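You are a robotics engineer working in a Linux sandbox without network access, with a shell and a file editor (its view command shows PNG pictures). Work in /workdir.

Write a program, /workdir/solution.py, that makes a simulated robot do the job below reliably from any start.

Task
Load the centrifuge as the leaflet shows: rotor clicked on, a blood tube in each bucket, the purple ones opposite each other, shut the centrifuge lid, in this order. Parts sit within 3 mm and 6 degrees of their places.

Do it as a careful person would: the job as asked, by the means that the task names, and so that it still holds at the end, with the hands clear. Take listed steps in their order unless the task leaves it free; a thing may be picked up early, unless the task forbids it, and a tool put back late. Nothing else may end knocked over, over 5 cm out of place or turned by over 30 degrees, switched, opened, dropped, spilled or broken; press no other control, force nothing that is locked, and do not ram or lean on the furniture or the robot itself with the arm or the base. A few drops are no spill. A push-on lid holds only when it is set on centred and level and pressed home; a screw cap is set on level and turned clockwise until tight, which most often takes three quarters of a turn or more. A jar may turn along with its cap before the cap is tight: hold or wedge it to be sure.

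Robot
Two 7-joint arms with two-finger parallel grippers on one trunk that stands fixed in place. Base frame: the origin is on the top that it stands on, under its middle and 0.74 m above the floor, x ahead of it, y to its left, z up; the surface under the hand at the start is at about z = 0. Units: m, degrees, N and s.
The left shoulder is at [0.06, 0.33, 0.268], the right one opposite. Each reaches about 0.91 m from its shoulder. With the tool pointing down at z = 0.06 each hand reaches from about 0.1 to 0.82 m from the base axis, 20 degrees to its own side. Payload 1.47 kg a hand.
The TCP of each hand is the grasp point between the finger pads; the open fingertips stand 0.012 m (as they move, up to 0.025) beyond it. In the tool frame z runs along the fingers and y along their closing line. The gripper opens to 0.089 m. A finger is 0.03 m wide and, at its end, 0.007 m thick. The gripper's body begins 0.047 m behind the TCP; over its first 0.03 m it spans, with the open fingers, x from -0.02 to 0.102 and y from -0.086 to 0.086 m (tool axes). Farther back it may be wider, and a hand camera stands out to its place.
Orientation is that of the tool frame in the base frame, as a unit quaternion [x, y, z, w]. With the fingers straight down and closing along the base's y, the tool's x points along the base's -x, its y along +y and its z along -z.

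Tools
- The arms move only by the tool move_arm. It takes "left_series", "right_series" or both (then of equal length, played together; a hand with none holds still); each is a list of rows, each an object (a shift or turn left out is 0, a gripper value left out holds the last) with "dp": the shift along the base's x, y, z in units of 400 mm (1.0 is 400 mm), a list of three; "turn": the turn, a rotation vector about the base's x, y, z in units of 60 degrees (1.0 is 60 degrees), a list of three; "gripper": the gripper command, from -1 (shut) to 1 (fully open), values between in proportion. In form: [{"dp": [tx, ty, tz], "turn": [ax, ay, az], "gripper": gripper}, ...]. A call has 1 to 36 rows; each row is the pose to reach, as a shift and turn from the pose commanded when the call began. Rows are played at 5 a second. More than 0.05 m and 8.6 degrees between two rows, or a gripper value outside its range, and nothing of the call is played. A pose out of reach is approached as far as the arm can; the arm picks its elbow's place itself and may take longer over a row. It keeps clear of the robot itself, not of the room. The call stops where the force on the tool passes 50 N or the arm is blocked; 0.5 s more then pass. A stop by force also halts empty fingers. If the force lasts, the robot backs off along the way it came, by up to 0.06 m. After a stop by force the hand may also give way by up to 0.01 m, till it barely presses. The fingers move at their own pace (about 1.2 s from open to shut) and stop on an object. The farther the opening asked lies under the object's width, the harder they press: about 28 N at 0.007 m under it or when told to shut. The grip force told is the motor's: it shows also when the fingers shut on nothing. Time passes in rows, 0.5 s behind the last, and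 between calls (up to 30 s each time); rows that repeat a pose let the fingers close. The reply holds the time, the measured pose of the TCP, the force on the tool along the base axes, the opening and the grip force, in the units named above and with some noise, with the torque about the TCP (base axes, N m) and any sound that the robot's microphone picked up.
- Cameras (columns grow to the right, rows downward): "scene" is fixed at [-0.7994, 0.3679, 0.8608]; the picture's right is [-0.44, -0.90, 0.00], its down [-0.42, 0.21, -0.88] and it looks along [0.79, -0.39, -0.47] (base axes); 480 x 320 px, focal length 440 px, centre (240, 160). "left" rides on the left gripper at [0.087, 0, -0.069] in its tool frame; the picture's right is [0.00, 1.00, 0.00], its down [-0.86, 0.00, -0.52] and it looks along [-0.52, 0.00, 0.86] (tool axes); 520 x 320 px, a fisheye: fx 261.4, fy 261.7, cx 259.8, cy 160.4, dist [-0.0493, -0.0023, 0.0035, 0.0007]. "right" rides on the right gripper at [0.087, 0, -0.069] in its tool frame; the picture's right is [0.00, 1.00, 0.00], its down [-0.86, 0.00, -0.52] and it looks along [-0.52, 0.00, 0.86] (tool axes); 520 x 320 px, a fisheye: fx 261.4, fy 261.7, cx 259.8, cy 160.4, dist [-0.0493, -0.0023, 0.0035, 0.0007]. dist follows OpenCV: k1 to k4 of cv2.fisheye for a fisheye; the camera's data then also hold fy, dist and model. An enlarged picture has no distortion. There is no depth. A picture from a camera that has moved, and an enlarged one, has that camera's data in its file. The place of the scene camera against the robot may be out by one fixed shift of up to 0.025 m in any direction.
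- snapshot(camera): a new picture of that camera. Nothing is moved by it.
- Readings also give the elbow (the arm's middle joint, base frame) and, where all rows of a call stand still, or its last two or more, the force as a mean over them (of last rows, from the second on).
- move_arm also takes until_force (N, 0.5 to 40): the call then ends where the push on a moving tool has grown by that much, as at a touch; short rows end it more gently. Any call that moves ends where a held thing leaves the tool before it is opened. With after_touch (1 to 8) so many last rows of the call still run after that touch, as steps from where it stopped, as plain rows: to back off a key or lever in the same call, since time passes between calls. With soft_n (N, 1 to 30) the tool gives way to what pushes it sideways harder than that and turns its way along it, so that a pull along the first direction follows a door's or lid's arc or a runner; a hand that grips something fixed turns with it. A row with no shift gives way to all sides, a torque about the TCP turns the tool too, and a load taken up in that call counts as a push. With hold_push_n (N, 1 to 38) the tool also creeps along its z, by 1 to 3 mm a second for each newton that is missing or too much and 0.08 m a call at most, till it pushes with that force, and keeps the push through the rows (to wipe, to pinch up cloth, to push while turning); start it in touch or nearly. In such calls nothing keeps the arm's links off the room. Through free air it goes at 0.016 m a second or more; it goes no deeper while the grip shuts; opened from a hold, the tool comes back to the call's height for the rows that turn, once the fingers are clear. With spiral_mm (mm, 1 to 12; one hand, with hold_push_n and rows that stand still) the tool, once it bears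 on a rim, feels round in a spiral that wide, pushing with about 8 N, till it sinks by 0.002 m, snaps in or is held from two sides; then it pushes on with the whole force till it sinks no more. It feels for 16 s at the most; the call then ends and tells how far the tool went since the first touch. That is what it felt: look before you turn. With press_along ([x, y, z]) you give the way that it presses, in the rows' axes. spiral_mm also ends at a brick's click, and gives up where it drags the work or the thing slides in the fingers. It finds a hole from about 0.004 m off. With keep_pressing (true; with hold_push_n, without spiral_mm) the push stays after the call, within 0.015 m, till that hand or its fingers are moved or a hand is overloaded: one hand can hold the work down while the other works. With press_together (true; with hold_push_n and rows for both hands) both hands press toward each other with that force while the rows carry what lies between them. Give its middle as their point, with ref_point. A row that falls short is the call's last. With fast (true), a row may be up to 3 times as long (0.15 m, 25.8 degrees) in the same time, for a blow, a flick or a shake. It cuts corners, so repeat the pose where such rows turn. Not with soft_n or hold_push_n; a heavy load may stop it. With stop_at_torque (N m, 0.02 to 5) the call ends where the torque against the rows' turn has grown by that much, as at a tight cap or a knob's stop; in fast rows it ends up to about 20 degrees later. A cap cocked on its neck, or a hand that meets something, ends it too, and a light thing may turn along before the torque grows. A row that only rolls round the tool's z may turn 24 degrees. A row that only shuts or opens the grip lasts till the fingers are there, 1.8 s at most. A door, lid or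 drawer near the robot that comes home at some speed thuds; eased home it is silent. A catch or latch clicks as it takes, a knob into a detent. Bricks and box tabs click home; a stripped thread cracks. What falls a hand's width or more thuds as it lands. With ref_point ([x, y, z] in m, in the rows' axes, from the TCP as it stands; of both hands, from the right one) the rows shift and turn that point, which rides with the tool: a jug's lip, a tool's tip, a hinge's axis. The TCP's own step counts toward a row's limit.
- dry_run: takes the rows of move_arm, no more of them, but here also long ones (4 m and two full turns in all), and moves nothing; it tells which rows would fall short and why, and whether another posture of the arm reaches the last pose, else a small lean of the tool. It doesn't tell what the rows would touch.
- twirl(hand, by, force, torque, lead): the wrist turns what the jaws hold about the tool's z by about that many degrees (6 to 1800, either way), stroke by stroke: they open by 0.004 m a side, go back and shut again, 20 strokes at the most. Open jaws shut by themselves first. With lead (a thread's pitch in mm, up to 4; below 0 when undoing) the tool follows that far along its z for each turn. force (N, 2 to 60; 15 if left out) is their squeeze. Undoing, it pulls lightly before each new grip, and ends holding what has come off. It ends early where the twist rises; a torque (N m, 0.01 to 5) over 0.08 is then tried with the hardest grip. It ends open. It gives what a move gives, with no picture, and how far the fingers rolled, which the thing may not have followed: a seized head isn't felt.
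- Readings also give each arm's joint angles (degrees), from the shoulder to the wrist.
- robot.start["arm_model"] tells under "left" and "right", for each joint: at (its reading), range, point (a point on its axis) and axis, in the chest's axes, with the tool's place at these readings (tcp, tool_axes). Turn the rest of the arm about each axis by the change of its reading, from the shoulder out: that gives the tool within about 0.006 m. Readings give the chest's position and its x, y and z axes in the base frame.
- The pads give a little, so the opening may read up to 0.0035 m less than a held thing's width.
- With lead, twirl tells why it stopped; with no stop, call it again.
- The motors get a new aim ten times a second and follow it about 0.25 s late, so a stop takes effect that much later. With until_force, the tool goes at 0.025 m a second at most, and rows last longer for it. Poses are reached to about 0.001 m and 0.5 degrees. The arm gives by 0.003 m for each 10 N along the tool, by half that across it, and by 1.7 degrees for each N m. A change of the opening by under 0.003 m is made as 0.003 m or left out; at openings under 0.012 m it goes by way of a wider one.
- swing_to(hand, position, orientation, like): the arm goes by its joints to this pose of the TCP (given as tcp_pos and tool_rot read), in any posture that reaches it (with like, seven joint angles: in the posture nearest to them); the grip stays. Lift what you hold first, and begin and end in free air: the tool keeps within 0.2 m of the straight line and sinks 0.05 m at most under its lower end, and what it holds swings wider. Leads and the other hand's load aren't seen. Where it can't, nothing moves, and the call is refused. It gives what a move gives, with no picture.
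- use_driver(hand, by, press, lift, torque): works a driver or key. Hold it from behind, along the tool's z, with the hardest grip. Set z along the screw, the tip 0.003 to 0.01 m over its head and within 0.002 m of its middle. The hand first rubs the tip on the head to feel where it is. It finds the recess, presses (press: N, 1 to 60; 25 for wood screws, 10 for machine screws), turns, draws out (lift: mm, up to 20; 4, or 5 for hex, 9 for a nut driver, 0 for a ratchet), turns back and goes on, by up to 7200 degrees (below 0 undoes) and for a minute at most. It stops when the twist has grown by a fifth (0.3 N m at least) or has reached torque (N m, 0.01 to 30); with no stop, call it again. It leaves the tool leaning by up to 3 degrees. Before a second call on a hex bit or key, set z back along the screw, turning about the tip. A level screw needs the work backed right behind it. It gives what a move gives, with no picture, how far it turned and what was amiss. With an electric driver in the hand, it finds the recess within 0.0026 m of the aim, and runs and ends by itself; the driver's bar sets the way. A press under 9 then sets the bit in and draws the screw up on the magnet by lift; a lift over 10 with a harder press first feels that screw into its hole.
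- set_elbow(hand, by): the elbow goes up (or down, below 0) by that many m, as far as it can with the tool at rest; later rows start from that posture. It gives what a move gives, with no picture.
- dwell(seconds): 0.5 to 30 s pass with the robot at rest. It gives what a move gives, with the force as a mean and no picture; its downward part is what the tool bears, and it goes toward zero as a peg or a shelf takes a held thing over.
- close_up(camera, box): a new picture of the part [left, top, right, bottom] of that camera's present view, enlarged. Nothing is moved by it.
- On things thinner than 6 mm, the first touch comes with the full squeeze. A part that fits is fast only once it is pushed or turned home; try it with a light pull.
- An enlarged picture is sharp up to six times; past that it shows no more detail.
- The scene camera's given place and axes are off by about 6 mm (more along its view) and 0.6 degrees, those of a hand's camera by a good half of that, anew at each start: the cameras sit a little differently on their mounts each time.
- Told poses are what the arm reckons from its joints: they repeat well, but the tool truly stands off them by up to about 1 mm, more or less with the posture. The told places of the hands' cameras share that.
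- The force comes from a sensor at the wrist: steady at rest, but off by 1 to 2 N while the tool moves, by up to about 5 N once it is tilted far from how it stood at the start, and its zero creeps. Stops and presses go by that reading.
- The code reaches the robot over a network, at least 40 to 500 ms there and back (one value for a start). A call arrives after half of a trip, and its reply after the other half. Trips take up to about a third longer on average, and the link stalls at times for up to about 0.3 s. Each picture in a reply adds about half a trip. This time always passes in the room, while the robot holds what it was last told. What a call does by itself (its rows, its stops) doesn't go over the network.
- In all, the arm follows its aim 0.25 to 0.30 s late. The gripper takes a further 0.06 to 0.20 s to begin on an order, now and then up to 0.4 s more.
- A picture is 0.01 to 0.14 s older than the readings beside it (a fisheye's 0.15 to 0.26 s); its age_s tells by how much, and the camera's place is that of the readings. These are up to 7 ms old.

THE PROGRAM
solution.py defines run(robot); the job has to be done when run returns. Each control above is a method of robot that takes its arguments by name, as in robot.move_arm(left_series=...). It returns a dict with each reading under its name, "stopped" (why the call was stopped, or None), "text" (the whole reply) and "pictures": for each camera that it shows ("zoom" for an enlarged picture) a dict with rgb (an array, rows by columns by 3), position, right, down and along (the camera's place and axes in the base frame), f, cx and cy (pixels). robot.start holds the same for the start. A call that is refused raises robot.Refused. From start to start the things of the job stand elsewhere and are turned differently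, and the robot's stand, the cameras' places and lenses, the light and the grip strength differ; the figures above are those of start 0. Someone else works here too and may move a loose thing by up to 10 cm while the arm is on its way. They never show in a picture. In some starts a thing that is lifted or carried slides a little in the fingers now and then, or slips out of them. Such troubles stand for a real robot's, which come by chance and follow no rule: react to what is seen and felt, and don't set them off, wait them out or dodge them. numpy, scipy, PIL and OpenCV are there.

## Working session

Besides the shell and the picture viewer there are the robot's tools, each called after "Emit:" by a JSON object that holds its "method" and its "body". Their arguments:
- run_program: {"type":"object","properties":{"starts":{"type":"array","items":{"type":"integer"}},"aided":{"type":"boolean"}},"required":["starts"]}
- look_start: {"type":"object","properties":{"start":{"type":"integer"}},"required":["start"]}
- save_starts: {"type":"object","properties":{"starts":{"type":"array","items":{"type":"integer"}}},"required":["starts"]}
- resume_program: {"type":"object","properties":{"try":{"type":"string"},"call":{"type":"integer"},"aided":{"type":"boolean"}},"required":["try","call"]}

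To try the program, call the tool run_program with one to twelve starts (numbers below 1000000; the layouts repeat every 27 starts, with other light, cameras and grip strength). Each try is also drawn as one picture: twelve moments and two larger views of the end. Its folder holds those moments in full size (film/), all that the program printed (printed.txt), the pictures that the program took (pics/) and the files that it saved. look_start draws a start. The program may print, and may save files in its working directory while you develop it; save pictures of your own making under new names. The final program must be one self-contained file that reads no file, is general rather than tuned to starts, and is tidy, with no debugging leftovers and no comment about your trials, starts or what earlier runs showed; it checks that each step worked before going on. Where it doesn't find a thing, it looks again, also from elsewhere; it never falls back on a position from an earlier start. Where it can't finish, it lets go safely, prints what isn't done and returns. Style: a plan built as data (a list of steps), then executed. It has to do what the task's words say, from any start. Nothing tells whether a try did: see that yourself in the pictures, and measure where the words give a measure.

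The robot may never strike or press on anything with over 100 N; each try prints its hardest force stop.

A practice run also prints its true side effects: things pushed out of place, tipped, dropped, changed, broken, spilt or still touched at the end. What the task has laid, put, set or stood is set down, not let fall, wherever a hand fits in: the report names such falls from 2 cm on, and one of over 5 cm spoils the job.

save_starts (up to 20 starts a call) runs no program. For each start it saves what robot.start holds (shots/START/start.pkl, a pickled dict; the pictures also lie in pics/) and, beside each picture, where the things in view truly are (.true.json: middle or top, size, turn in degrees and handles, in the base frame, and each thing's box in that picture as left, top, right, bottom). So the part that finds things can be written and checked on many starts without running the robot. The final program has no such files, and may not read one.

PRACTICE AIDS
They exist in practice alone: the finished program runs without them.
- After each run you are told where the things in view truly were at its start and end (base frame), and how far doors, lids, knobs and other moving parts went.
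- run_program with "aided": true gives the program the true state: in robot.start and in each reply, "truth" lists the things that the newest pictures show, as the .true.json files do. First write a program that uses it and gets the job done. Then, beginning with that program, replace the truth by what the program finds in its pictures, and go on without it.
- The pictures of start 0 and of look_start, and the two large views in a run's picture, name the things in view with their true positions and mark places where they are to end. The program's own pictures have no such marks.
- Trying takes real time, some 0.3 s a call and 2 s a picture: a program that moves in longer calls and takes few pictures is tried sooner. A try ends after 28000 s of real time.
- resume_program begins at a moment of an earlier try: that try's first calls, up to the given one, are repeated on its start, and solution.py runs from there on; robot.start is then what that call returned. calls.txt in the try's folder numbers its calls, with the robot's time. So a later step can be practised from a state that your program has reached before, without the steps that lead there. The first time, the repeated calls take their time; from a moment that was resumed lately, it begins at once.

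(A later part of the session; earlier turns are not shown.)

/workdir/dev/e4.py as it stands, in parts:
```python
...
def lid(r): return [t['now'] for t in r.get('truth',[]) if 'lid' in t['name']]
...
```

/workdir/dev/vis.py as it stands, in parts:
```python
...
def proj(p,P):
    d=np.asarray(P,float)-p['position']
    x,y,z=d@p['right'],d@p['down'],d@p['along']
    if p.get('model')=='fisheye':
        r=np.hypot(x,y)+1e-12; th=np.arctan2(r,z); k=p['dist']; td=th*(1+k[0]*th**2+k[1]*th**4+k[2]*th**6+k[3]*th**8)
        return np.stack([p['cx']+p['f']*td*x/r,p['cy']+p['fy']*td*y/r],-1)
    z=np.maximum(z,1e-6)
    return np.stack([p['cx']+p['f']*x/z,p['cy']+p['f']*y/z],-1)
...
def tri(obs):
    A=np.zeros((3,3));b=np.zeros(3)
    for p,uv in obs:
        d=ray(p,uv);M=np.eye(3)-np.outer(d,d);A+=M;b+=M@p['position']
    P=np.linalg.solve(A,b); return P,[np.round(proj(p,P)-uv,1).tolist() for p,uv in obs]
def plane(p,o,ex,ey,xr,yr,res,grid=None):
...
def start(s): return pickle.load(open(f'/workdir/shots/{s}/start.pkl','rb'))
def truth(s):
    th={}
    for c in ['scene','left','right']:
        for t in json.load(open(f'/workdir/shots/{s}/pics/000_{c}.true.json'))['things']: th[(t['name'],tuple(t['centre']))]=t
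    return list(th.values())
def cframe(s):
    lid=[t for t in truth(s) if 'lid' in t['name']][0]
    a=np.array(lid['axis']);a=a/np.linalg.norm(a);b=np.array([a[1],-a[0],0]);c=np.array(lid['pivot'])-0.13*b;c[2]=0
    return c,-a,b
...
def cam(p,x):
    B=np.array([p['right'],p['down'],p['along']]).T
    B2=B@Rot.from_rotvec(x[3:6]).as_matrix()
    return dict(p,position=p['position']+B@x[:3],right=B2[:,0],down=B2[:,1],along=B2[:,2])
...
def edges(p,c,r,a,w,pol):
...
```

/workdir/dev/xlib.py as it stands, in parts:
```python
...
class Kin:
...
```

View /workdir/v/a.png

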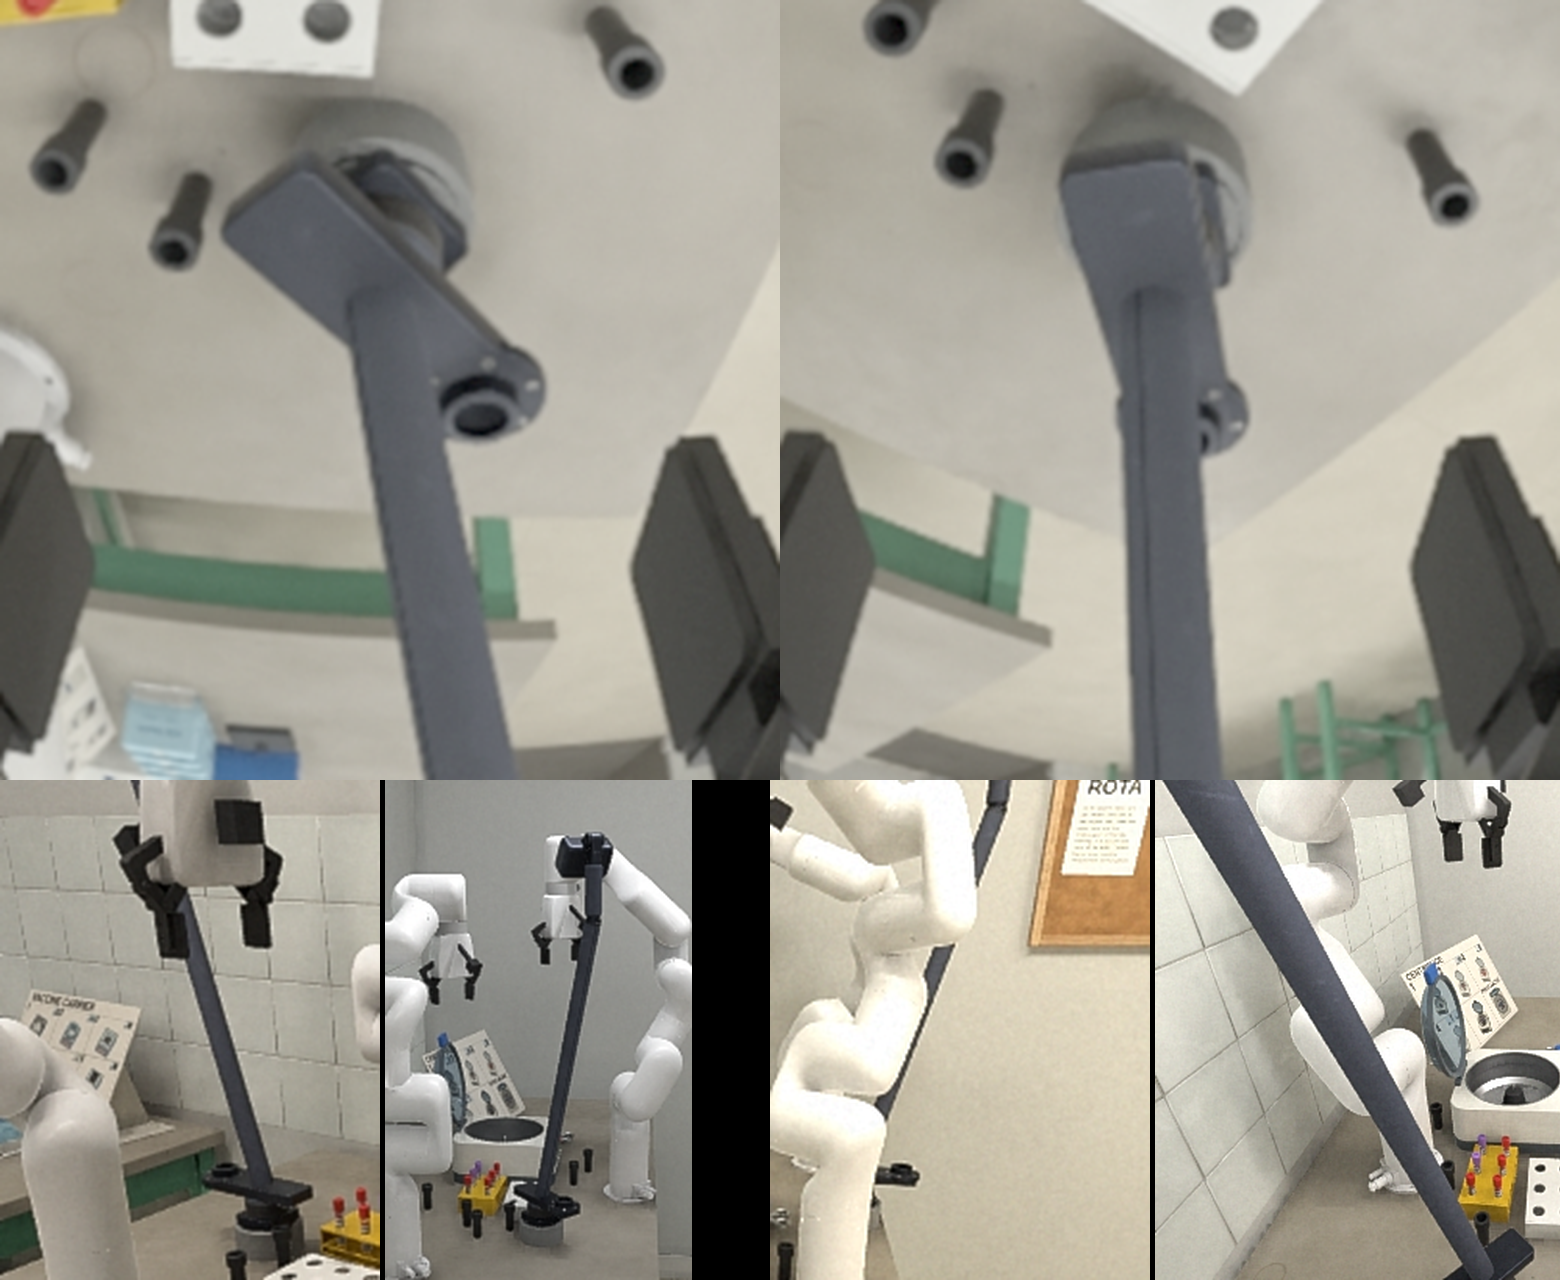

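```bash
cd /workdir; cat > dev/ov.py <<'E'
import pickle,sys; sys.path.insert(0,'dev')
from vis import *
from xlib import *
L=pickle.load(open('runs/005_start0/log.pkl','rb'));X=np.load('v/cal0b.npy')
a,b=cam(L[23]['pic'],X),cam(L[24]['pic'],X)
for n,u,v in [('c1',(231.7,115),(265,116.7)),('c2',(205,136),(224.3,119.3)),('ring',(290,197.7),(269,205)),('foot',(258.3,160),(256,160))]: print(n,tri([(a,u),(b,v)]))
# capsules: link, from, to, radius (zero pose, from the shoulder)
CAPS=[(0,(0,0,-0.26),(0,0,-0.11),0.05),(1,(0,0,-0.1),(0,0,0),0.05),(1,(0,-0.015,0),(0,0.02,0),0.05),
(2,(0,0.065,0),(0,0.065,0.1),0.05),(2,(0,0.065,0.11),(0,0,0.13),0.05),(2,(0,0,0.13),(0,0,0.18),0.047),
(3,(0,0,0.19),(0.0525,0,0.293),0.047),(3,(0.0525,0.01,0.293),(0.0525,-0.02,0.293),0.047),
(4,(0.0525,-0.06,0.293),(0,-0.06,0.38),0.045),(4,(0,-0.06,0.39),(-0.025,0,0.42),0.045),(4,(-0.025,0,0.42),(-0.025,0,0.48),0.042),
(5,(-0.025,0,0.48),(-0.025,0.055,0.56),0.036),(5,(-0.025,0.055,0.56),(-0.025,0.055,0.6355),0.04),
(6,(-0.025,0,0.6355),(-0.101,0,0.6355),0.046),(6,(-0.101,0,0.6355),(-0.101,0,0.72),0.042)]
def frames(k,q):
    R=np.eye(3);t=np.zeros(3);F=[(R,t)]
    for i in range(7):
        p=R@k.P[i]+t;R=R@Rot.from_rotvec(k.A[i]*q[i]).as_matrix();t=p-R@k.P[i];F.append((R,t))
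    return F
def show(d,p,qs,sc):
    im=cv2.resize(p['rgb'],None,fx=sc,fy=sc,interpolation=cv2.INTER_CUBIC)
    def ball(P,r,col):
        u=proj(p,P)*sc;dist=np.linalg.norm(P-p['position'])
        if (P-p['position'])@p['along']>0.1: cv2.circle(im,(int(u[0]),int(u[1])),int(p['f']*sc*r/dist),col,1,cv2.LINE_AA)
    for h in qs:
        k=Kin(d,h);F=frames(k,np.radians(qs[h]))
        for l,A,B,r in CAPS:
            for s in np.linspace(0,1,3):
                P=k.P[0]+np.array(A)*(1-s)+np.array(B)*s; ball(F[l][0]@P+F[l][1],r,[(255,0,0),(0,160,0),(0,0,255)][l%3])
    for s in np.linspace(0,1,8): ball(np.array([-0.02,0,0.11])*(1-s)+np.array([-0.27,0,0.8])*s,0.022,(255,255,0))
    return im
out=[]
for s in (8,18,22,25):
    d=start(s);out.append(show(d,d['pictures']['scene'],{h:d[h+'_joint angles'] for h in ('left','right')},2))
Image.fromarray(np.vstack([np.hstack(out[:2]),np.hstack(out[2:])])).save('v/a.png')
E
python3 dev/ov.py
```

```text
c1 (array([ 0.07152268, -0.02545462,  0.10789204]), [[0.4, 2.3], [0.7, -2.3]])
c2 (array([0.06997456, 0.0246045 , 0.09985816]), [[0.1, 0.7], [0.2, -0.8]])
ring (array([-0.06447513, -0.00822907,  0.12875845]), [[-0.1, -0.4], [-0.1, 0.4]])
foot (array([-0.00588002,  0.00017098,  0.0951287 ]), [[-0.1, -0.3], [-0.1, 0.3]])
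```

View /workdir/v/a.png

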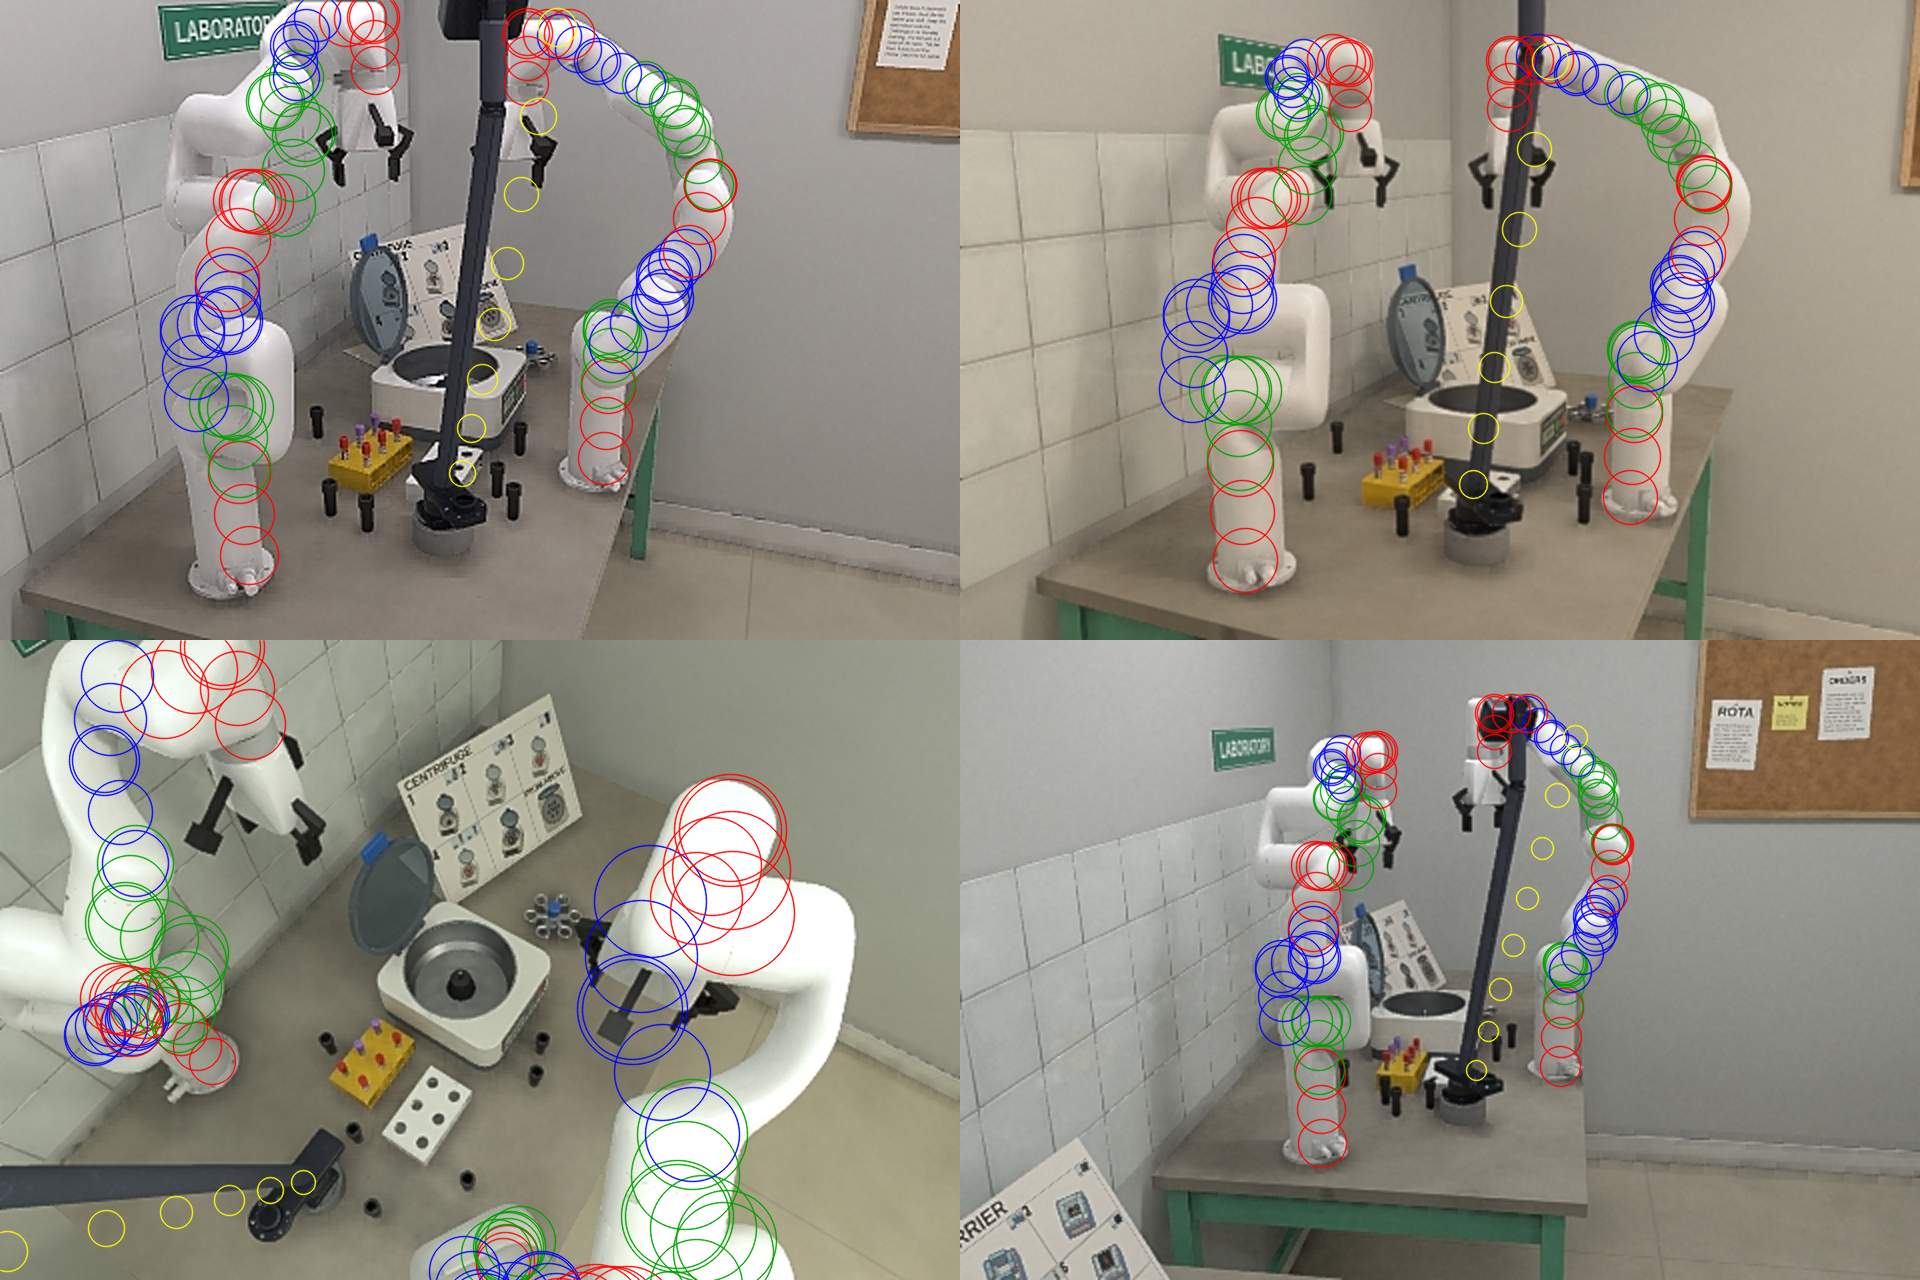

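```bash
cd /workdir; python3 - <<'E'
s=open('dev/ov.py').read()
i=s.index('CAPS=');j=s.index('def frames')
s=s[:i]+'''CAPS=[(0,(0,0,-0.26),(0,0,-0.11),0.05),(1,(0,0,-0.1),(0,0,0),0.05),
(2,(0,-0.088,-0.005),(0,-0.088,0.125),0.05),(2,(0,-0.088,0.125),(0,0,0.125),0.05),(2,(0,0,0.13),(0,0,0.18),0.047),
(3,(0,0,0.19),(0.0525,0,0.293),0.047),
(4,(0.0525,0.082,0.293),(-0.025,0.082,0.395),0.047),(4,(-0.025,0.082,0.395),(-0.025,0,0.4),0.046),(4,(-0.025,0,0.4),(-0.025,0,0.48),0.044),
(5,(-0.025,0,0.48),(-0.025,-0.065,0.56),0.036),(5,(-0.025,-0.065,0.56),(-0.025,-0.06,0.6355),0.04),
(6,(-0.025,0,0.6355),(-0.101,0,0.6355),0.046),(6,(-0.101,0,0.6355),(-0.101,0,0.72),0.042)]
'''+s[j:]
s=s.replace("np.array([-0.02,0,0.11])*(1-s)+np.array([-0.27,0,0.8])*s,0.022","np.array([-0.01,0,0.11])*(1-s)+np.array([-0.19,0,0.72])*s,0.022").replace("(8,18,22,25)","(7,18,22,10)")
s=s.replace("out=[]\n","""out=[]
L6=pickle.load(open('runs/006_start0/log.pkl','rb'))
l=L6[3];p=l['pic'];st=l['state'];R=Rot.from_quat(st['right_tool_rot']).as_matrix()
print(R.T@(p['position']-st['right_tcp_pos']))
hand=plane(p,st['right_tcp_pos'],R[:,1],-R[:,2],(-0.1,0.1),(-0.06,0.24),0.0005,0.02)
l=L6[0];p=cam(l['pic'],X);st=l['state'];R=Rot.from_quat(st['right_tool_rot']).as_matrix()
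f1=plane(p,st['right_tcp_pos']+R[:,0]*0.015,R[:,1],-R[:,2],(-0.075,0.075),(-0.04,0.11),0.00025,0.01)
l=L6[16];p=cam(l['pic'],X);st=l['state'];R=Rot.from_quat(st['right_tool_rot']).as_matrix()
f2=plane(p,st['right_tcp_pos']+R[:,0]*0.015,R[:,1],-R[:,2],(-0.075,0.075),(-0.04,0.11),0.00025,0.01)
Image.fromarray((255*(np.hstack([a[:600] for a in (hand,f1,f2)])/255.)**0.6).astype(np.uint8)).save('v/b.png')
""").replace(".save('v/a.png')",".resize((1440,960),Image.LANCZOS).save('v/a.png')")
open('dev/ov.py','w').write(s)
E
python3 dev/ov.py | tail -1
```

```text
[-0.22391791  0.19930217 -0.02989773]
```

View /workdir/v/a.png

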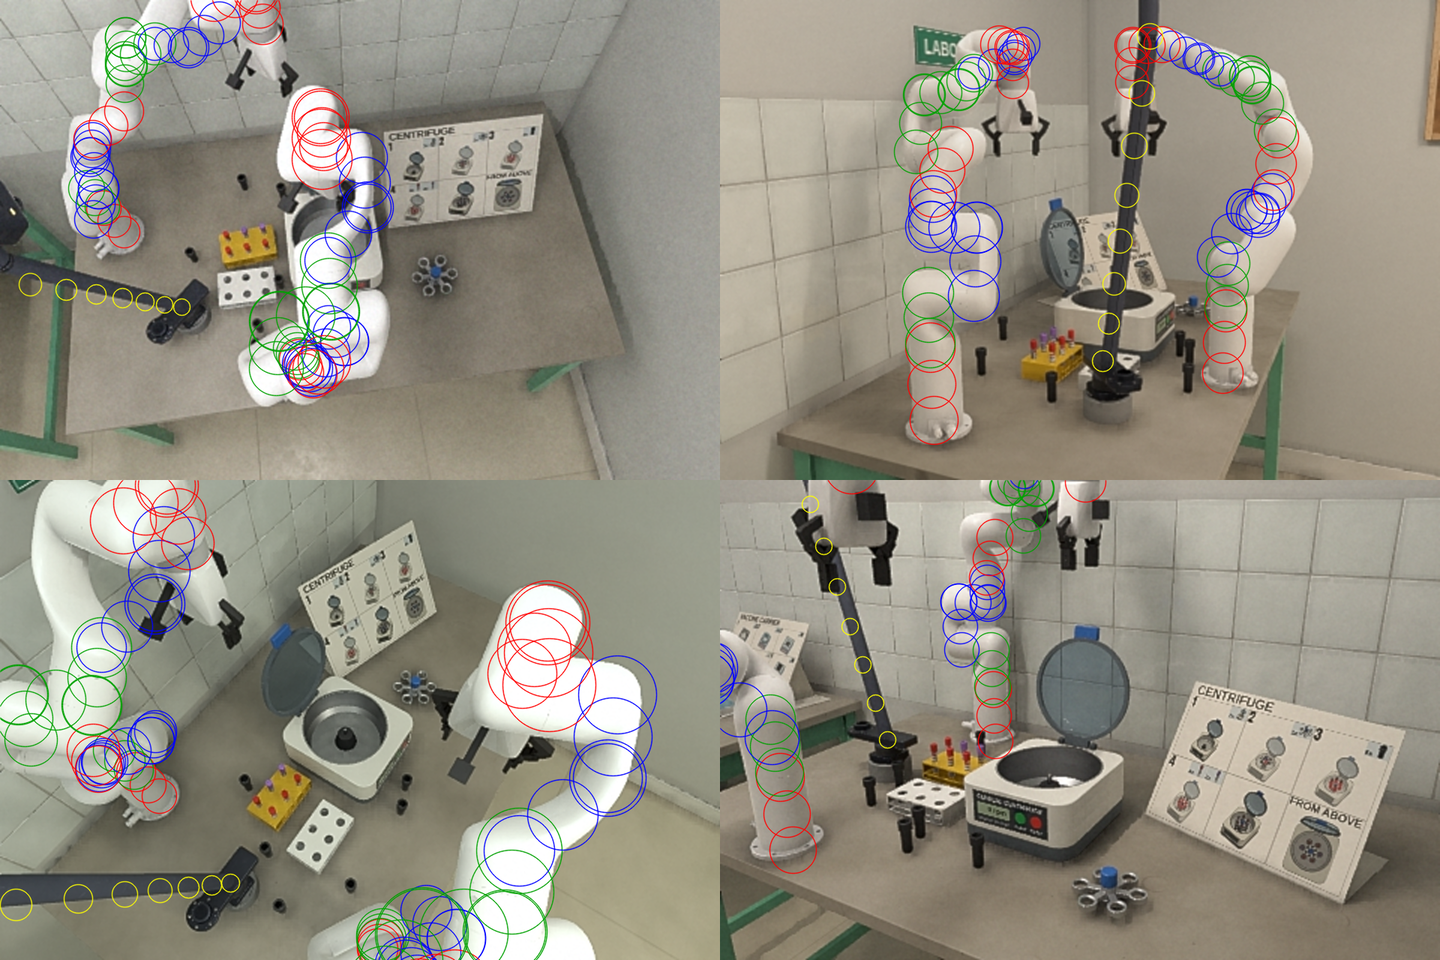

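View /workdir/v/b.png

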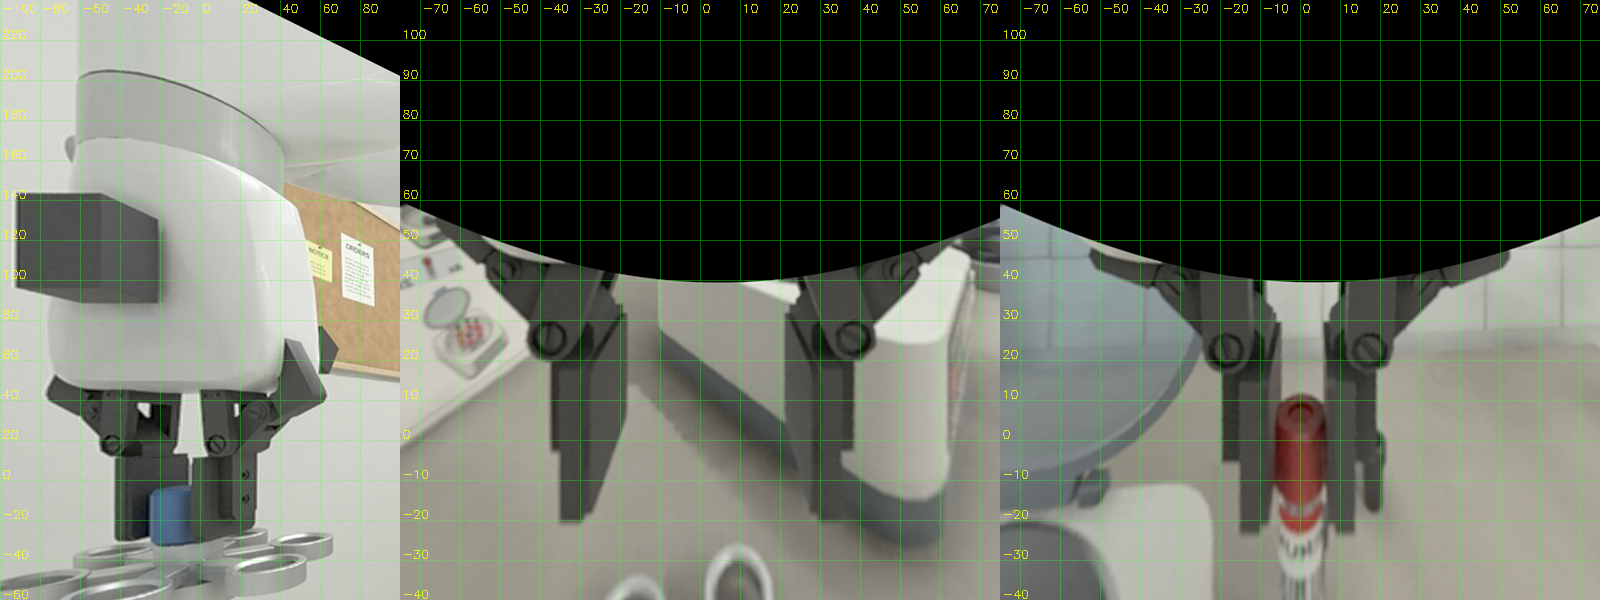

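```bash
cd /workdir; mkdir -p dev/src; python3 - <<'E'
import pickle,sys; sys.path.insert(0,'dev')
from vis import *
T=[];A=[]
for f in ('005','006'):
  for l in pickle.load(open(f'runs/{f}_start0/log.pkl','rb')):
    h=l['cam'];st=l['state'];R=Rot.from_quat(st[h+'_tool_rot']).as_matrix();p=l['pic']
    T.append(R.T@(p['position']-st[h+'_tcp_pos']));A.append(np.r_[R.T@p['along'],R.T@p['right']])
print(np.median(T,0).round(5),np.std(T,0).round(5),np.median(A,0).round(4),np.std(A,0).round(4))
for s in (3,9,21):
    p=start(s)['pictures']['left'];print({k:v for k,v in p.items() if k in('f','fy','cx','cy','dist')},p['rgb'].shape,p['position']-start(s)['left_tcp_pos'])
E
cat > dev/src/1_base.py <<'E'
"""Load the centrifuge: rotor, six buckets, six blood tubes (purple opposite purple), lid.

Lengths are in metres. The hand cameras find everything; a small model of the arms and of
the bench picks the postures and the ways between them. The plan is at the end of the file.
"""
import heapq
from dataclasses import dataclass, replace
from functools import cached_property

import cv2
import numpy as np
from scipy import ndimage
from scipy.optimize import least_squares
from scipy.spatial.distance import cdist
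from scipy.spatial.transform import Rotation

X, Y, UP = np.eye(3)

# ---------------------------------------------------------------- sizes of the parts
# The centrifuge's frame lies on the bench under the spindle: x along the hinge, y toward it.
RIM_Z, RIM_RADIUS, BOWL_FLOOR_Z = 0.120, 0.105, 0.036
HOUSING_SIDE, HOUSING_FRONT, HOUSING_BACK = 0.120, -0.145, 0.125
CONE = ((0.080, 0.020), (0.036, 0.030))          # height and radius of its top and foot
HINGE = np.array([0.0, 0.118, 0.128])
LID_OPEN, LID_RADIUS = 100.0, 0.113
TAB_REACH, TAB_WIDTH, TAB_TOP_Z = 0.243, 0.055, 0.136
RING_PITCH, RING_OUTER, RING_INNER, RING_DEPTH = 0.048, 0.0155, 0.011, 0.036
ROTOR_RADIUS = RING_PITCH + RING_OUTER
WALL_BEHIND, WALL_BESIDE = 0.44, 0.73            # the arms stay on this side of the walls


@dataclass(frozen=True)
class Kind:
    """A sort of part. Depths count down from the middle of its top."""
    name: str
    tint: str            # the picture channel in which it stands out
    outline: tuple       # (depth, radius) pairs of each convex piece that has this tint
    length: float
    width: float         # where it is gripped
    grip_depth: float    # how far down the fingertips may reach
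    rest_z: float        # height of its top where it waits
    seat_z: float        # height of its top in the centrifuge
    entry_z: float       # height at which its foot meets its seat


def tube_kind(colour):
    cap = (((0.0, 0.0072), (0.001, 0.008), (0.019, 0.008)),)
    return Kind(f"{colour} tube", colour, cap, 0.083, 0.016, 0.017, 0.089, 0.149, 0.118)


ROTOR = Kind("rotor", "blue", (((0.0, 0.0125), (0.0015, 0.014), (0.025, 0.014)),),
             0.056, 0.028, 0.022, 0.056, 0.136, 0.100)
BUCKET = Kind("bucket", "dark", (((0.0, 0.0135), (0.018, 0.0135)),
                                 ((0.018, 0.0105), (0.060, 0.0105), (0.064, 0.008))),
              0.064, 0.027, 0.016, 0.064, 0.118, 0.100)
RED, PURPLE = tube_kind("red"), tube_kind("purple")
STOCK = {ROTOR: 1, BUCKET: 6, RED: 4, PURPLE: 2}


@dataclass(eq=False)
class Part:
    """A part's pose: the middle of its top, and axes whose z runs from its foot to its top."""
    kind: Kind
    top: np.ndarray
    axes: np.ndarray
    score: float = 0.0

    def at(self, depth):
        return self.top - depth * self.axes[:, 2]

    def carried(self, shift, turn):
        return replace(self, top=shift + turn @ self.top, axes=turn @ self.axes)

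    @property
    def upright(self):
        return self.axes[2, 2] > 0.9


class Trouble(Exception):
    """A move or a step did not work out."""


# ---------------------------------------------------------------- geometry
def unit(v):
    return v / (np.linalg.norm(v, axis=-1, keepdims=True) + 1e-12)


def about(axis, degrees):
    return Rotation.from_rotvec(np.radians(degrees) * np.asarray(axis)).as_matrix()


def heading(v):
    return float(np.degrees(np.arctan2(v[1], v[0])))


def compass(degrees):
    a = np.radians(degrees)
    return np.stack([np.cos(a), np.sin(a), np.zeros_like(a)], -1)


def wrap(angle, period=360.0):
    return (angle + period / 2) % period - period / 2


def level(point, z):
    return np.array([point[0], point[1], z])


def apart(a, b):
    return float(np.hypot(a[0] - b[0], a[1] - b[1]))


def tool_down(yaw, lean=0.0):
    """Fingers down, camera on the side given by yaw; a positive lean lifts the camera."""
    return about(UP, yaw) @ np.diag([1.0, -1.0, -1.0]) @ about(Y, lean)


def fingertip(gap):
    """How far the fingertips stand beyond the TCP at this opening."""
    return float(np.interp(gap, [0.0, 0.03, 0.055, 0.089], [0.025, 0.0235, 0.0205, 0.012]))


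def prism(centre, half, corner=0.0, axes=np.eye(3), hole=-1.0):
    """An obstacle: a box with round upright corners, perhaps with a round hole through it."""
    return np.r_[centre, half, corner, hole, np.asarray(axes).ravel()]


def rod(a, b, radius):
    a, b = np.asarray(a, float), np.asarray(b, float)
    axes = Rotation.align_vectors([unit(b - a)], [UP])[0].as_matrix()
    return prism((a + b) / 2, (radius, radius, np.linalg.norm(b - a) / 2), radius, axes)


def distance_to(prisms, points):
    """Signed distance from each point to the nearest of the prisms."""
    prisms = np.asarray(prisms, np.float32)
    axes = prisms[:, 8:].reshape(-1, 3, 3)
    flat = points.reshape(-1, 3).astype(np.float32)
    x, y, z = (flat @ axes[:, :, i].T - (prisms[:, :3] * axes[:, :, i]).sum(1) for i in range(3))
    corner = prisms[:, 6]
    dx, dy = np.abs(x) - prisms[:, 3] + corner, np.abs(y) - prisms[:, 4] + corner

    def join(a, b):
        outside = np.sqrt(np.maximum(a, 0) ** 2 + np.maximum(b, 0) ** 2)
        return outside + np.minimum(np.maximum(a, b), 0)

    side = np.maximum(join(dx, dy) - corner, prisms[:, 7] - np.sqrt(x * x + y * y))
    return join(side, np.abs(z) - prisms[:, 5]).min(1).reshape(points.shape[:-1])


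E
cat > dev/src/2_arm.py <<'E'
# ---------------------------------------------------------------- model of the robot
CAMERA_PLACE = np.array([0.0867, 0.0, -0.0695])
CAMERA_AXES = np.array([[0.0, -0.8559, -0.5171], [1.0, 0.0, 0.0], [0.0, -0.5171, 0.8559]])
MAST = [rod((0, 0, 0), (0, 0, 0.09), 0.045), prism((-0.01, 0, 0.095), (0.085, 0.03, 0.012)),
        rod((-0.066, 0, 0.085), (-0.066, 0, 0.13), 0.036),
        rod((-0.005, 0, 0.1), (-0.19, 0, 0.75), 0.022), prism((-0.17, 0, 0.85), (0.07, 0.07, 0.11))]


def link_balls(side):
    """Balls (link, x, y, z, radius) that cover the stretched arm, measured from its shoulder."""
    bulge = 0.062 if side == "left" else -0.062
    limbs = [(0, (0, 0, -0.24), (0, 0, -0.12), 0.05, 4), (1, (0, 0, -0.08), (0, 0, 0), 0.05, 3),
             (2, (0, -0.088, -0.005), (0, -0.088, 0.125), 0.05, 4),
             (2, (0, -0.04, 0.125), (0, 0, 0.15), 0.05, 2),
             (3, (0, 0, 0.2), (0.0525, 0, 0.293), 0.048, 3),
             (4, (0.0525, 0.082, 0.293), (-0.025, 0.082, 0.395), 0.048, 4),
             (4, (-0.025, 0.03, 0.4), (-0.025, 0, 0.47), 0.047, 3),
             (5, (-0.025, bulge / 2, 0.515), (-0.025, bulge, 0.555), 0.038, 2),
             (5, (-0.025, bulge, 0.595), (-0.025, bulge, 0.6355), 0.04, 2),
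             (6, (-0.025, 0, 0.6355), (-0.101, 0, 0.6355), 0.046, 3),
             (6, (-0.101, 0, 0.675), (-0.101, 0, 0.715), 0.042, 2)]
    return np.array([(link, *p, r) for link, a, b, r, n in limbs for p in np.linspace(a, b, n)])


def hand_balls(gap, load):
    """Balls (x, y, z, radius, leeway) that cover the hand and its load, in the tool's frame.

    The leeway is added to a ball's clearance: what is placed exactly may pass closer.
    """
    tip = fingertip(gap)
    balls = [(0.09, 0, -0.077, 0.025, 0.004), (0.058, 0, -0.105, 0.018, 0.004)]
    for s in (-1, 1):
        balls += [(x, s * (gap / 2 + 0.003), tip - 0.005, 0.005, 0.012) for x in (-0.011, 0, 0.011)]
        balls += [(x, s * (gap / 2 + 0.005), tip - 0.02, 0.008, 0.012) for x in (-0.008, 0.008)]
        balls += [(0, s * (gap / 2 + 0.007), tip - 0.042, 0.016, 0.008),
                  (0, s * (gap / 4 + 0.044), -0.045, 0.02, 0.008),
                  (0, s * 0.014, -0.068, 0.024, 0.006), (0, s * 0.042, -0.072, 0.024, 0.006),
                  (0, s * 0.022, -0.103, 0.035, 0.004), (0, s * 0.01, -0.138, 0.04, 0.004)]
    if load is not None:
        radius = load.kind.width / 2
        depths = np.linspace(radius, load.kind.length - radius, 3)
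        balls += [(*load.at(d), radius + 0.002, 0.008) for d in depths]
        if load.kind is ROTOR:
            rings = ring_centres(load) - 0.006 * load.axes[:, 2]
            balls += [(*c, RING_OUTER + 0.002, 0.008) for c in rings]
    return np.array(balls)


def ring_centres(rotor):
    return rotor.at(RING_DEPTH) + RING_PITCH * compass(60.0 * np.arange(6)) @ rotor.axes.T


class Linkage:
    """Forward and inverse kinematics of one arm, for many postures at once (radians)."""

    def __init__(self, start, side):
        model = start["arm_model"][side]
        chest, chest_axes = np.array(start["chest position"]), np.array(start["chest axes"])
        points = np.array(model["point"] + [model["tcp"]]) @ chest_axes + chest
        axes = np.vstack([unit(np.array(model["axis"])), model["tool_axes"]]) @ chest_axes
        for i, angle in enumerate(model["at"]):
            back = about(axes[i], -angle)
            points[i + 1:] = (points[i + 1:] - points[i]) @ back.T + points[i]
            axes[i + 1:] = axes[i + 1:] @ back.T
        self.points, self.axes = points, axes[:7]
        self.tool_axes = Rotation.from_matrix(axes[7:].T).as_matrix()
        self.shoulder = points[0]
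        self.limits = np.radians(np.array(model["range"]) + np.outer([6, 4, 6, 3, 6, 6, 8], [1, -1]))
        self.balls = link_balls(side)

    def frames(self, q):
        """Turn and shift of the foot and of each link against the stretched arm."""
        turns, shifts = [np.tile(np.eye(3), (len(q), 1, 1))], [np.zeros((len(q), 3))]
        for i in range(7):
            pivot = turns[-1] @ self.points[i] + shifts[-1]
            turns.append(turns[-1] @ Rotation.from_rotvec(q[:, i, None] * self.axes[i]).as_matrix())
            shifts.append(pivot - turns[-1] @ self.points[i])
        return np.stack(turns, 1), np.stack(shifts, 1)

    def tool(self, q):
        turns, shifts = self.frames(q)
        return turns[:, 7] @ self.points[7] + shifts[:, 7], turns[:, 7] @ self.tool_axes

    def upright(self, bearing, radius, z):
        """Elbow-up postures with the fingers straight down, or the nearest to them."""
        upper, fore = np.hypot(0.0525, 0.293), np.hypot(0.0775, 0.3425)
        out, high = radius - 0.076, z + 0.247 - self.shoulder[2]
        bend = np.arccos(np.clip((out ** 2 + high ** 2 - upper ** 2 - fore ** 2)
                                 / (2 * upper * fore), -0.92, 0.97))
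        pitch = np.arctan2(out, high) - np.arctan2(fore * np.sin(bend), upper + fore * np.cos(bend))
        q = np.zeros((len(bend), 7))
        q[:, 0] = bearing * self.axes[0, 2]
        q[:, 1] = pitch - np.arctan2(0.0525, 0.293)
        q[:, 3] = bend + np.arctan2(0.0525, 0.293) + np.arctan2(0.0775, 0.3425)
        q[:, 5] = np.pi - q[:, 1] - q[:, 3]
        return q

    def solve(self, places, turns, swivel=0.0, seed=None):
        """Postures for these tool poses with the third joint at swivel, and which ones hold."""
        if seed is None:
            wrist = places - 0.247 * turns[:, :, 2] - self.shoulder
            q = self.upright(np.arctan2(wrist[:, 1], wrist[:, 0]), np.hypot(wrist[:, 0], wrist[:, 1]),
                             wrist[:, 2] + self.shoulder[2] - 0.247)
            rest = self.tool(q)[1].transpose(0, 2, 1) @ turns
            roll = np.arctan2(rest[:, 1, 0] - rest[:, 0, 1], rest[:, 0, 0] + rest[:, 1, 1])
            q[:, 6], q[:, 2] = roll * self.axes[6, 2], swivel
        else:
            q = np.array(np.broadcast_to(seed, (len(places), 7)))
        free, busy = [0, 1, 3, 4, 5, 6], np.arange(len(q))
        for _ in range(30):
            turn, shift = self.frames(q[busy])
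            tcp = turn[:, 7] @ self.points[7] + shift[:, 7]
            twist = turns[busy] @ (turn[:, 7] @ self.tool_axes).transpose(0, 2, 1)
            miss = np.c_[places[busy] - tcp, 0.3 * Rotation.from_matrix(twist).as_rotvec()]
            axes = np.einsum("nijk,ik->nij", turn[:, :7], self.axes)
            pivots = np.einsum("nijk,ik->nij", turn[:, :7], self.points[:7]) + shift[:, :7]
            slope = np.concatenate([np.cross(axes, tcp[:, None] - pivots), 0.3 * axes], 2)[:, free]
            normal = slope @ slope.transpose(0, 2, 1) + 1e-4 * np.eye(6)
            step = np.linalg.solve(normal, slope @ miss[..., None])[..., 0]
            q[np.ix_(busy, free)] += step / np.maximum(1, np.abs(step).max(1, keepdims=True) / 0.4)
            busy = busy[np.abs(miss).max(1) > 3e-4]
            if not len(busy):
                break
        if seed is None:
            q[:, [0, 6]] = wrap(q[:, [0, 6]], 2 * np.pi)
        holds = self.within_limits(q) & (q[:, 3] > np.radians(38))
        holds[busy] = False
        return q, holds

    def within_limits(self, q):
        return ((q > self.limits[:, 0]) & (q < self.limits[:, 1])).all(1)

    def body(self, q, gap, load=None):
        """Centres (posture, ball, xyz), radii, leeways and link numbers of the covering balls."""
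        hand = hand_balls(gap, load)
        links = np.r_[self.balls[:, 0], np.full(len(hand), 7)].astype(int)
        stretched = np.vstack([self.balls[:, 1:4] + self.shoulder,
                               hand[:, :3] @ self.tool_axes.T + self.points[7]])
        turns, shifts = self.frames(q)
        centres = np.einsum("nbij,bj->nbi", turns[:, links], stretched) + shifts[:, links]
        leeways = np.r_[np.zeros(len(self.balls)), hand[:, 4]]
        return centres, np.r_[self.balls[:, 4], hand[:, 3]], leeways, links


class Space:
    """The free room for one arm, given obstacles, the other arm's balls and the hand's state."""

    def __init__(self, linkage, prisms, other, gap, load=None):
        self.linkage, self.prisms, self.other = linkage, np.array(prisms), other
        self.gap, self.load = gap, load

    def clearance(self, q):
        centres, radii, leeways, links = self.linkage.body(np.atleast_2d(q), self.gap, self.load)
        moving = links >= 2
        points = centres[:, moving]
        to_other = (cdist(points.reshape(-1, 3), self.other[:, :3]) - self.other[:, 3]).min(1)
        to_room = np.minimum(distance_to(self.prisms, points), to_other.reshape(points.shape[:2]))
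        least = (to_room - radii[moving] + leeways[moving]).min(1)
        for far, near in ((links >= 5, links <= 2), (links == 7, (links >= 3) & (links <= 5))):
            a, b = centres[:, far], centres[:, near]
            squares = (a * a).sum(2)[:, :, None] + (b * b).sum(2)[:, None] - 2 * a @ b.transpose(0, 2, 1)
            gaps = np.sqrt(np.maximum(squares, 0)) - radii[far, None] - radii[near]
            least = np.minimum(least, gaps.min((1, 2)) + 0.008)
        return least

    def passable(self, a, b, margins):
        """Whether the joints can go straight from a to b with the given margins at the ends."""
        count = int(np.abs((b - a) * [0.7, 0.7, 0.3, 0.5, 0.2, 0.3, 0.12]).sum() / 0.015) + 3
        share = np.linspace(0, 1, count)
        from_ends = 0.002 * np.arange(count)
        need = np.minimum(np.minimum(margins[0] + from_ends, margins[1] + from_ends[::-1]), margins[2])
        return bool((self.clearance(a + share[:, None] * (b - a)) >= need).all())

    def stations(self, start, goal, scatter):
        """Postures to go by: over both ends, and with the fingers down at several heights."""
        linkage, ends = self.linkage, np.array([start, goal])
        places, turns = linkage.tool(ends)
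        found = []
        for rise in (0.05, 0.12, 0.22):
            q, holds = linkage.solve(places + rise * UP, turns, seed=ends)
            found += [np.r_[p[:6], roll] for p in q[holds] for roll in ends[:, 6]]
        bearings = np.linspace(start[0], goal[0], 3) * linkage.axes[0, 2]
        radii = [0.17, 0.26, 0.38, *np.hypot(*(places - linkage.shoulder)[:, :2].T)]
        grid = np.array([(b, r, z, roll) for b in bearings for r in radii
                         for z in (0.24, 0.33, 0.43, 0.54) for roll in ends[:, 6]])
        extra = np.random.default_rng(scatter).uniform(
            [bearings.min() - 0.7, 0.13, 0.16, -2.8], [bearings.max() + 0.7, 0.65, 0.65, 2.8], (scatter, 4))
        grid = np.vstack([grid, extra])
        q = linkage.upright(grid[:, 0], grid[:, 1], grid[:, 2])
        q[:, 6] = grid[:, 3]
        q = np.vstack([np.reshape(found, (-1, 7)), q])
        return q[linkage.within_limits(q)]

    def route(self, start, goal, barred=()):
        """The postures of a short free way to goal, or None. Barred postures are kept away from."""
        at_ends = self.clearance(np.array([start, goal])) - 0.004
        for margin, scatter in ((0.035, 0), (0.02, 250)):
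            stations = self.stations(start, goal, scatter)
            nodes = np.vstack([start, goal, stations[self.clearance(stations) > margin + 0.004]])
            margins = np.r_[at_ends, np.full(len(nodes) - 2, margin)]
            scaled = nodes * [1, 1.3, 0.7, 1, 0.5, 0.6, 0.35]
            cost = cdist(scaled, scaled) + 0.3
            came, queue, checks = {0: None}, [], 0
            for j in range(1, len(nodes)):
                heapq.heappush(queue, (cost[0, j] + (j != 1) * cost[j, 1], cost[0, j], 0, j))
            while queue and checks < 500 and 1 not in came:
                _, so_far, i, j = heapq.heappop(queue)
                if j in came:
                    continue
                checks += 1
                line = np.linspace(scaled[i], scaled[j], 25)
                if any(np.linalg.norm(line - b * [1, 1.3, 0.7, 1, 0.5, 0.6, 0.35], axis=1).min() < 0.1
                       for b in barred):
                    continue
                if self.passable(nodes[i], nodes[j], (margins[i], margins[j], margin)):
                    came[j] = i
                    for k in set(range(1, len(nodes))) - set(came):
                        total = so_far + cost[j, k]
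                        heapq.heappush(queue, (total + 1.5 * (k != 1) * cost[k, 1], total, j, k))
            if 1 in came:
                way = [1]
                while came[way[-1]]:
                    way.append(came[way[-1]])
                return nodes[way[::-1]]
        return None


E
cat > dev/src/3_see.py <<'E'
# ---------------------------------------------------------------- pictures
class View:
    """A picture of a hand's camera, with that camera's corrections for mount and colour."""

    def __init__(self, picture, fix=np.zeros(6), white=np.ones(3)):
        self.picture, self.white, self.channels = picture, white, {}
        told_axes = np.column_stack([picture[k] for k in ("right", "down", "along")])
        self.place = picture["position"] + told_axes @ fix[:3]
        self.axes = told_axes @ Rotation.from_rotvec(fix[3:]).as_matrix()
        self.tool_turn = Rotation.from_matrix(told_axes @ CAMERA_AXES.T).as_matrix()
        self.tool_place = picture["position"] - self.tool_turn @ CAMERA_PLACE
        self.focal = np.array([picture["f"], picture.get("fy", picture["f"])])
        self.centre = np.array([picture["cx"], picture["cy"]])
        self.bend = picture["dist"] if picture.get("model") == "fisheye" else None
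        self.size = np.array(picture["rgb"].shape[1::-1])

    def stretch(self, angle):
        return 1 + sum(k * angle ** (2 * i + 2) for i, k in enumerate(self.bend))

    def project(self, points):
        local = (points - self.place) @ self.axes
        if self.bend is None:
            return self.centre + self.focal * local[..., :2] / np.maximum(local[..., 2:], 1e-4)
        off = np.linalg.norm(local[..., :2], axis=-1, keepdims=True) + 1e-12
        angle = np.minimum(np.arctan2(off, local[..., 2:]), 1.6)
        return self.centre + self.focal * local[..., :2] / off * angle * self.stretch(angle)

    def on_level(self, pixels, z):
        """Where the pixels' rays meet the height z; far away for rays that do not sink."""
        flat = (pixels - self.centre) / self.focal
        if self.bend is not None:
            angle = bent = np.linalg.norm(flat, axis=-1, keepdims=True) + 1e-12
            for _ in range(6):
                angle = bent / self.stretch(angle)
            flat = flat / bent * np.tan(np.minimum(angle, 1.5))
        rays = np.concatenate([flat, np.ones_like(flat[..., :1])], -1) @ self.axes.T
        return self.place + rays * (z - self.place[2]) / np.minimum(rays[..., 2:], -1e-3)

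    def shows(self, pixels):
        inside = ((pixels > 2) & (pixels < self.size - 2)).all(-1)
        if self.bend is not None:
            inside &= np.linalg.norm((pixels - self.centre) / self.focal, axis=-1) < 0.95
        return inside

    def pixel_size(self, point):
        """The length that one pixel covers at this point."""
        local = (point - self.place) @ self.axes
        return (local[2] if self.bend is None else np.linalg.norm(local)) / self.focal[0]

    @cached_property
    def colours(self):
        return cv2.GaussianBlur(self.picture["rgb"].astype(np.float32), (0, 0), 0.7) / self.white

    def channel(self, tint):
        """An image that is high where the picture has this tint."""
        if tint not in self.channels:
            r, g, b = np.moveaxis(self.colours, -1, 0)
            total = r + g + b + 30
            make = {"light": lambda: np.log(total), "dark": lambda: -np.log(total),
                    "red": lambda: 2 * np.maximum(r - np.maximum(1.3 * g, b), 0) / total,
                    "purple": lambda: 8 * np.maximum(np.minimum(r, b) - g, 0) / total,
                    "blue": lambda: 3 * np.maximum(b - np.maximum(1.25 * r, g), 0) / total}
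            self.channels[tint] = make[tint]().astype(np.float32)
        return self.channels[tint]

    def sample(self, tint, pixels):
        where = [pixels[..., 1] - 0.5, pixels[..., 0] - 0.5]
        return ndimage.map_coordinates(self.channel(tint), where, order=1, mode="nearest")

    def value(self, tint, points):
        return self.sample(tint, self.project(points))

    def find_edges(self, tint, points, normals, reach, either_way=False):
        """Where the tint falls off most along each normal: pixels, and which ones are real edges."""
        pixels = self.project(points)
        steps = np.arange(-reach - 1, reach + 1.01, 0.5)
        values = self.sample(tint, pixels[:, None] + steps[:, None] * normals[:, None])
        if tint in ("dark", "light"):
            sign = 1 if tint == "light" else -1
            linear = np.exp(sign * values)
            values = sign * linear / linear.mean(1, keepdims=True)
        fall = values[:, :-4] - values[:, 4:]
        fall = np.abs(fall) if either_way else fall
        best, rows = fall.argmax(1), np.arange(len(pixels))
        inner = np.clip(best, 1, fall.shape[1] - 2)
        before, peak, after = (fall[rows, inner + k] for k in (-1, 0, 1))
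        between = np.clip(0.5 * (before - after) / np.minimum(before - 2 * peak + after, -1e-6), -1, 1)
        found = pixels + (steps[inner + 2] + 0.5 * between)[:, None] * normals
        return found, (best == inner) & (peak > 0.05) & self.shows(pixels)


def circle_marks(view, centre, radius, axes=np.eye(3), count=48):
    """Points on a circle, and its outward normals in the picture."""
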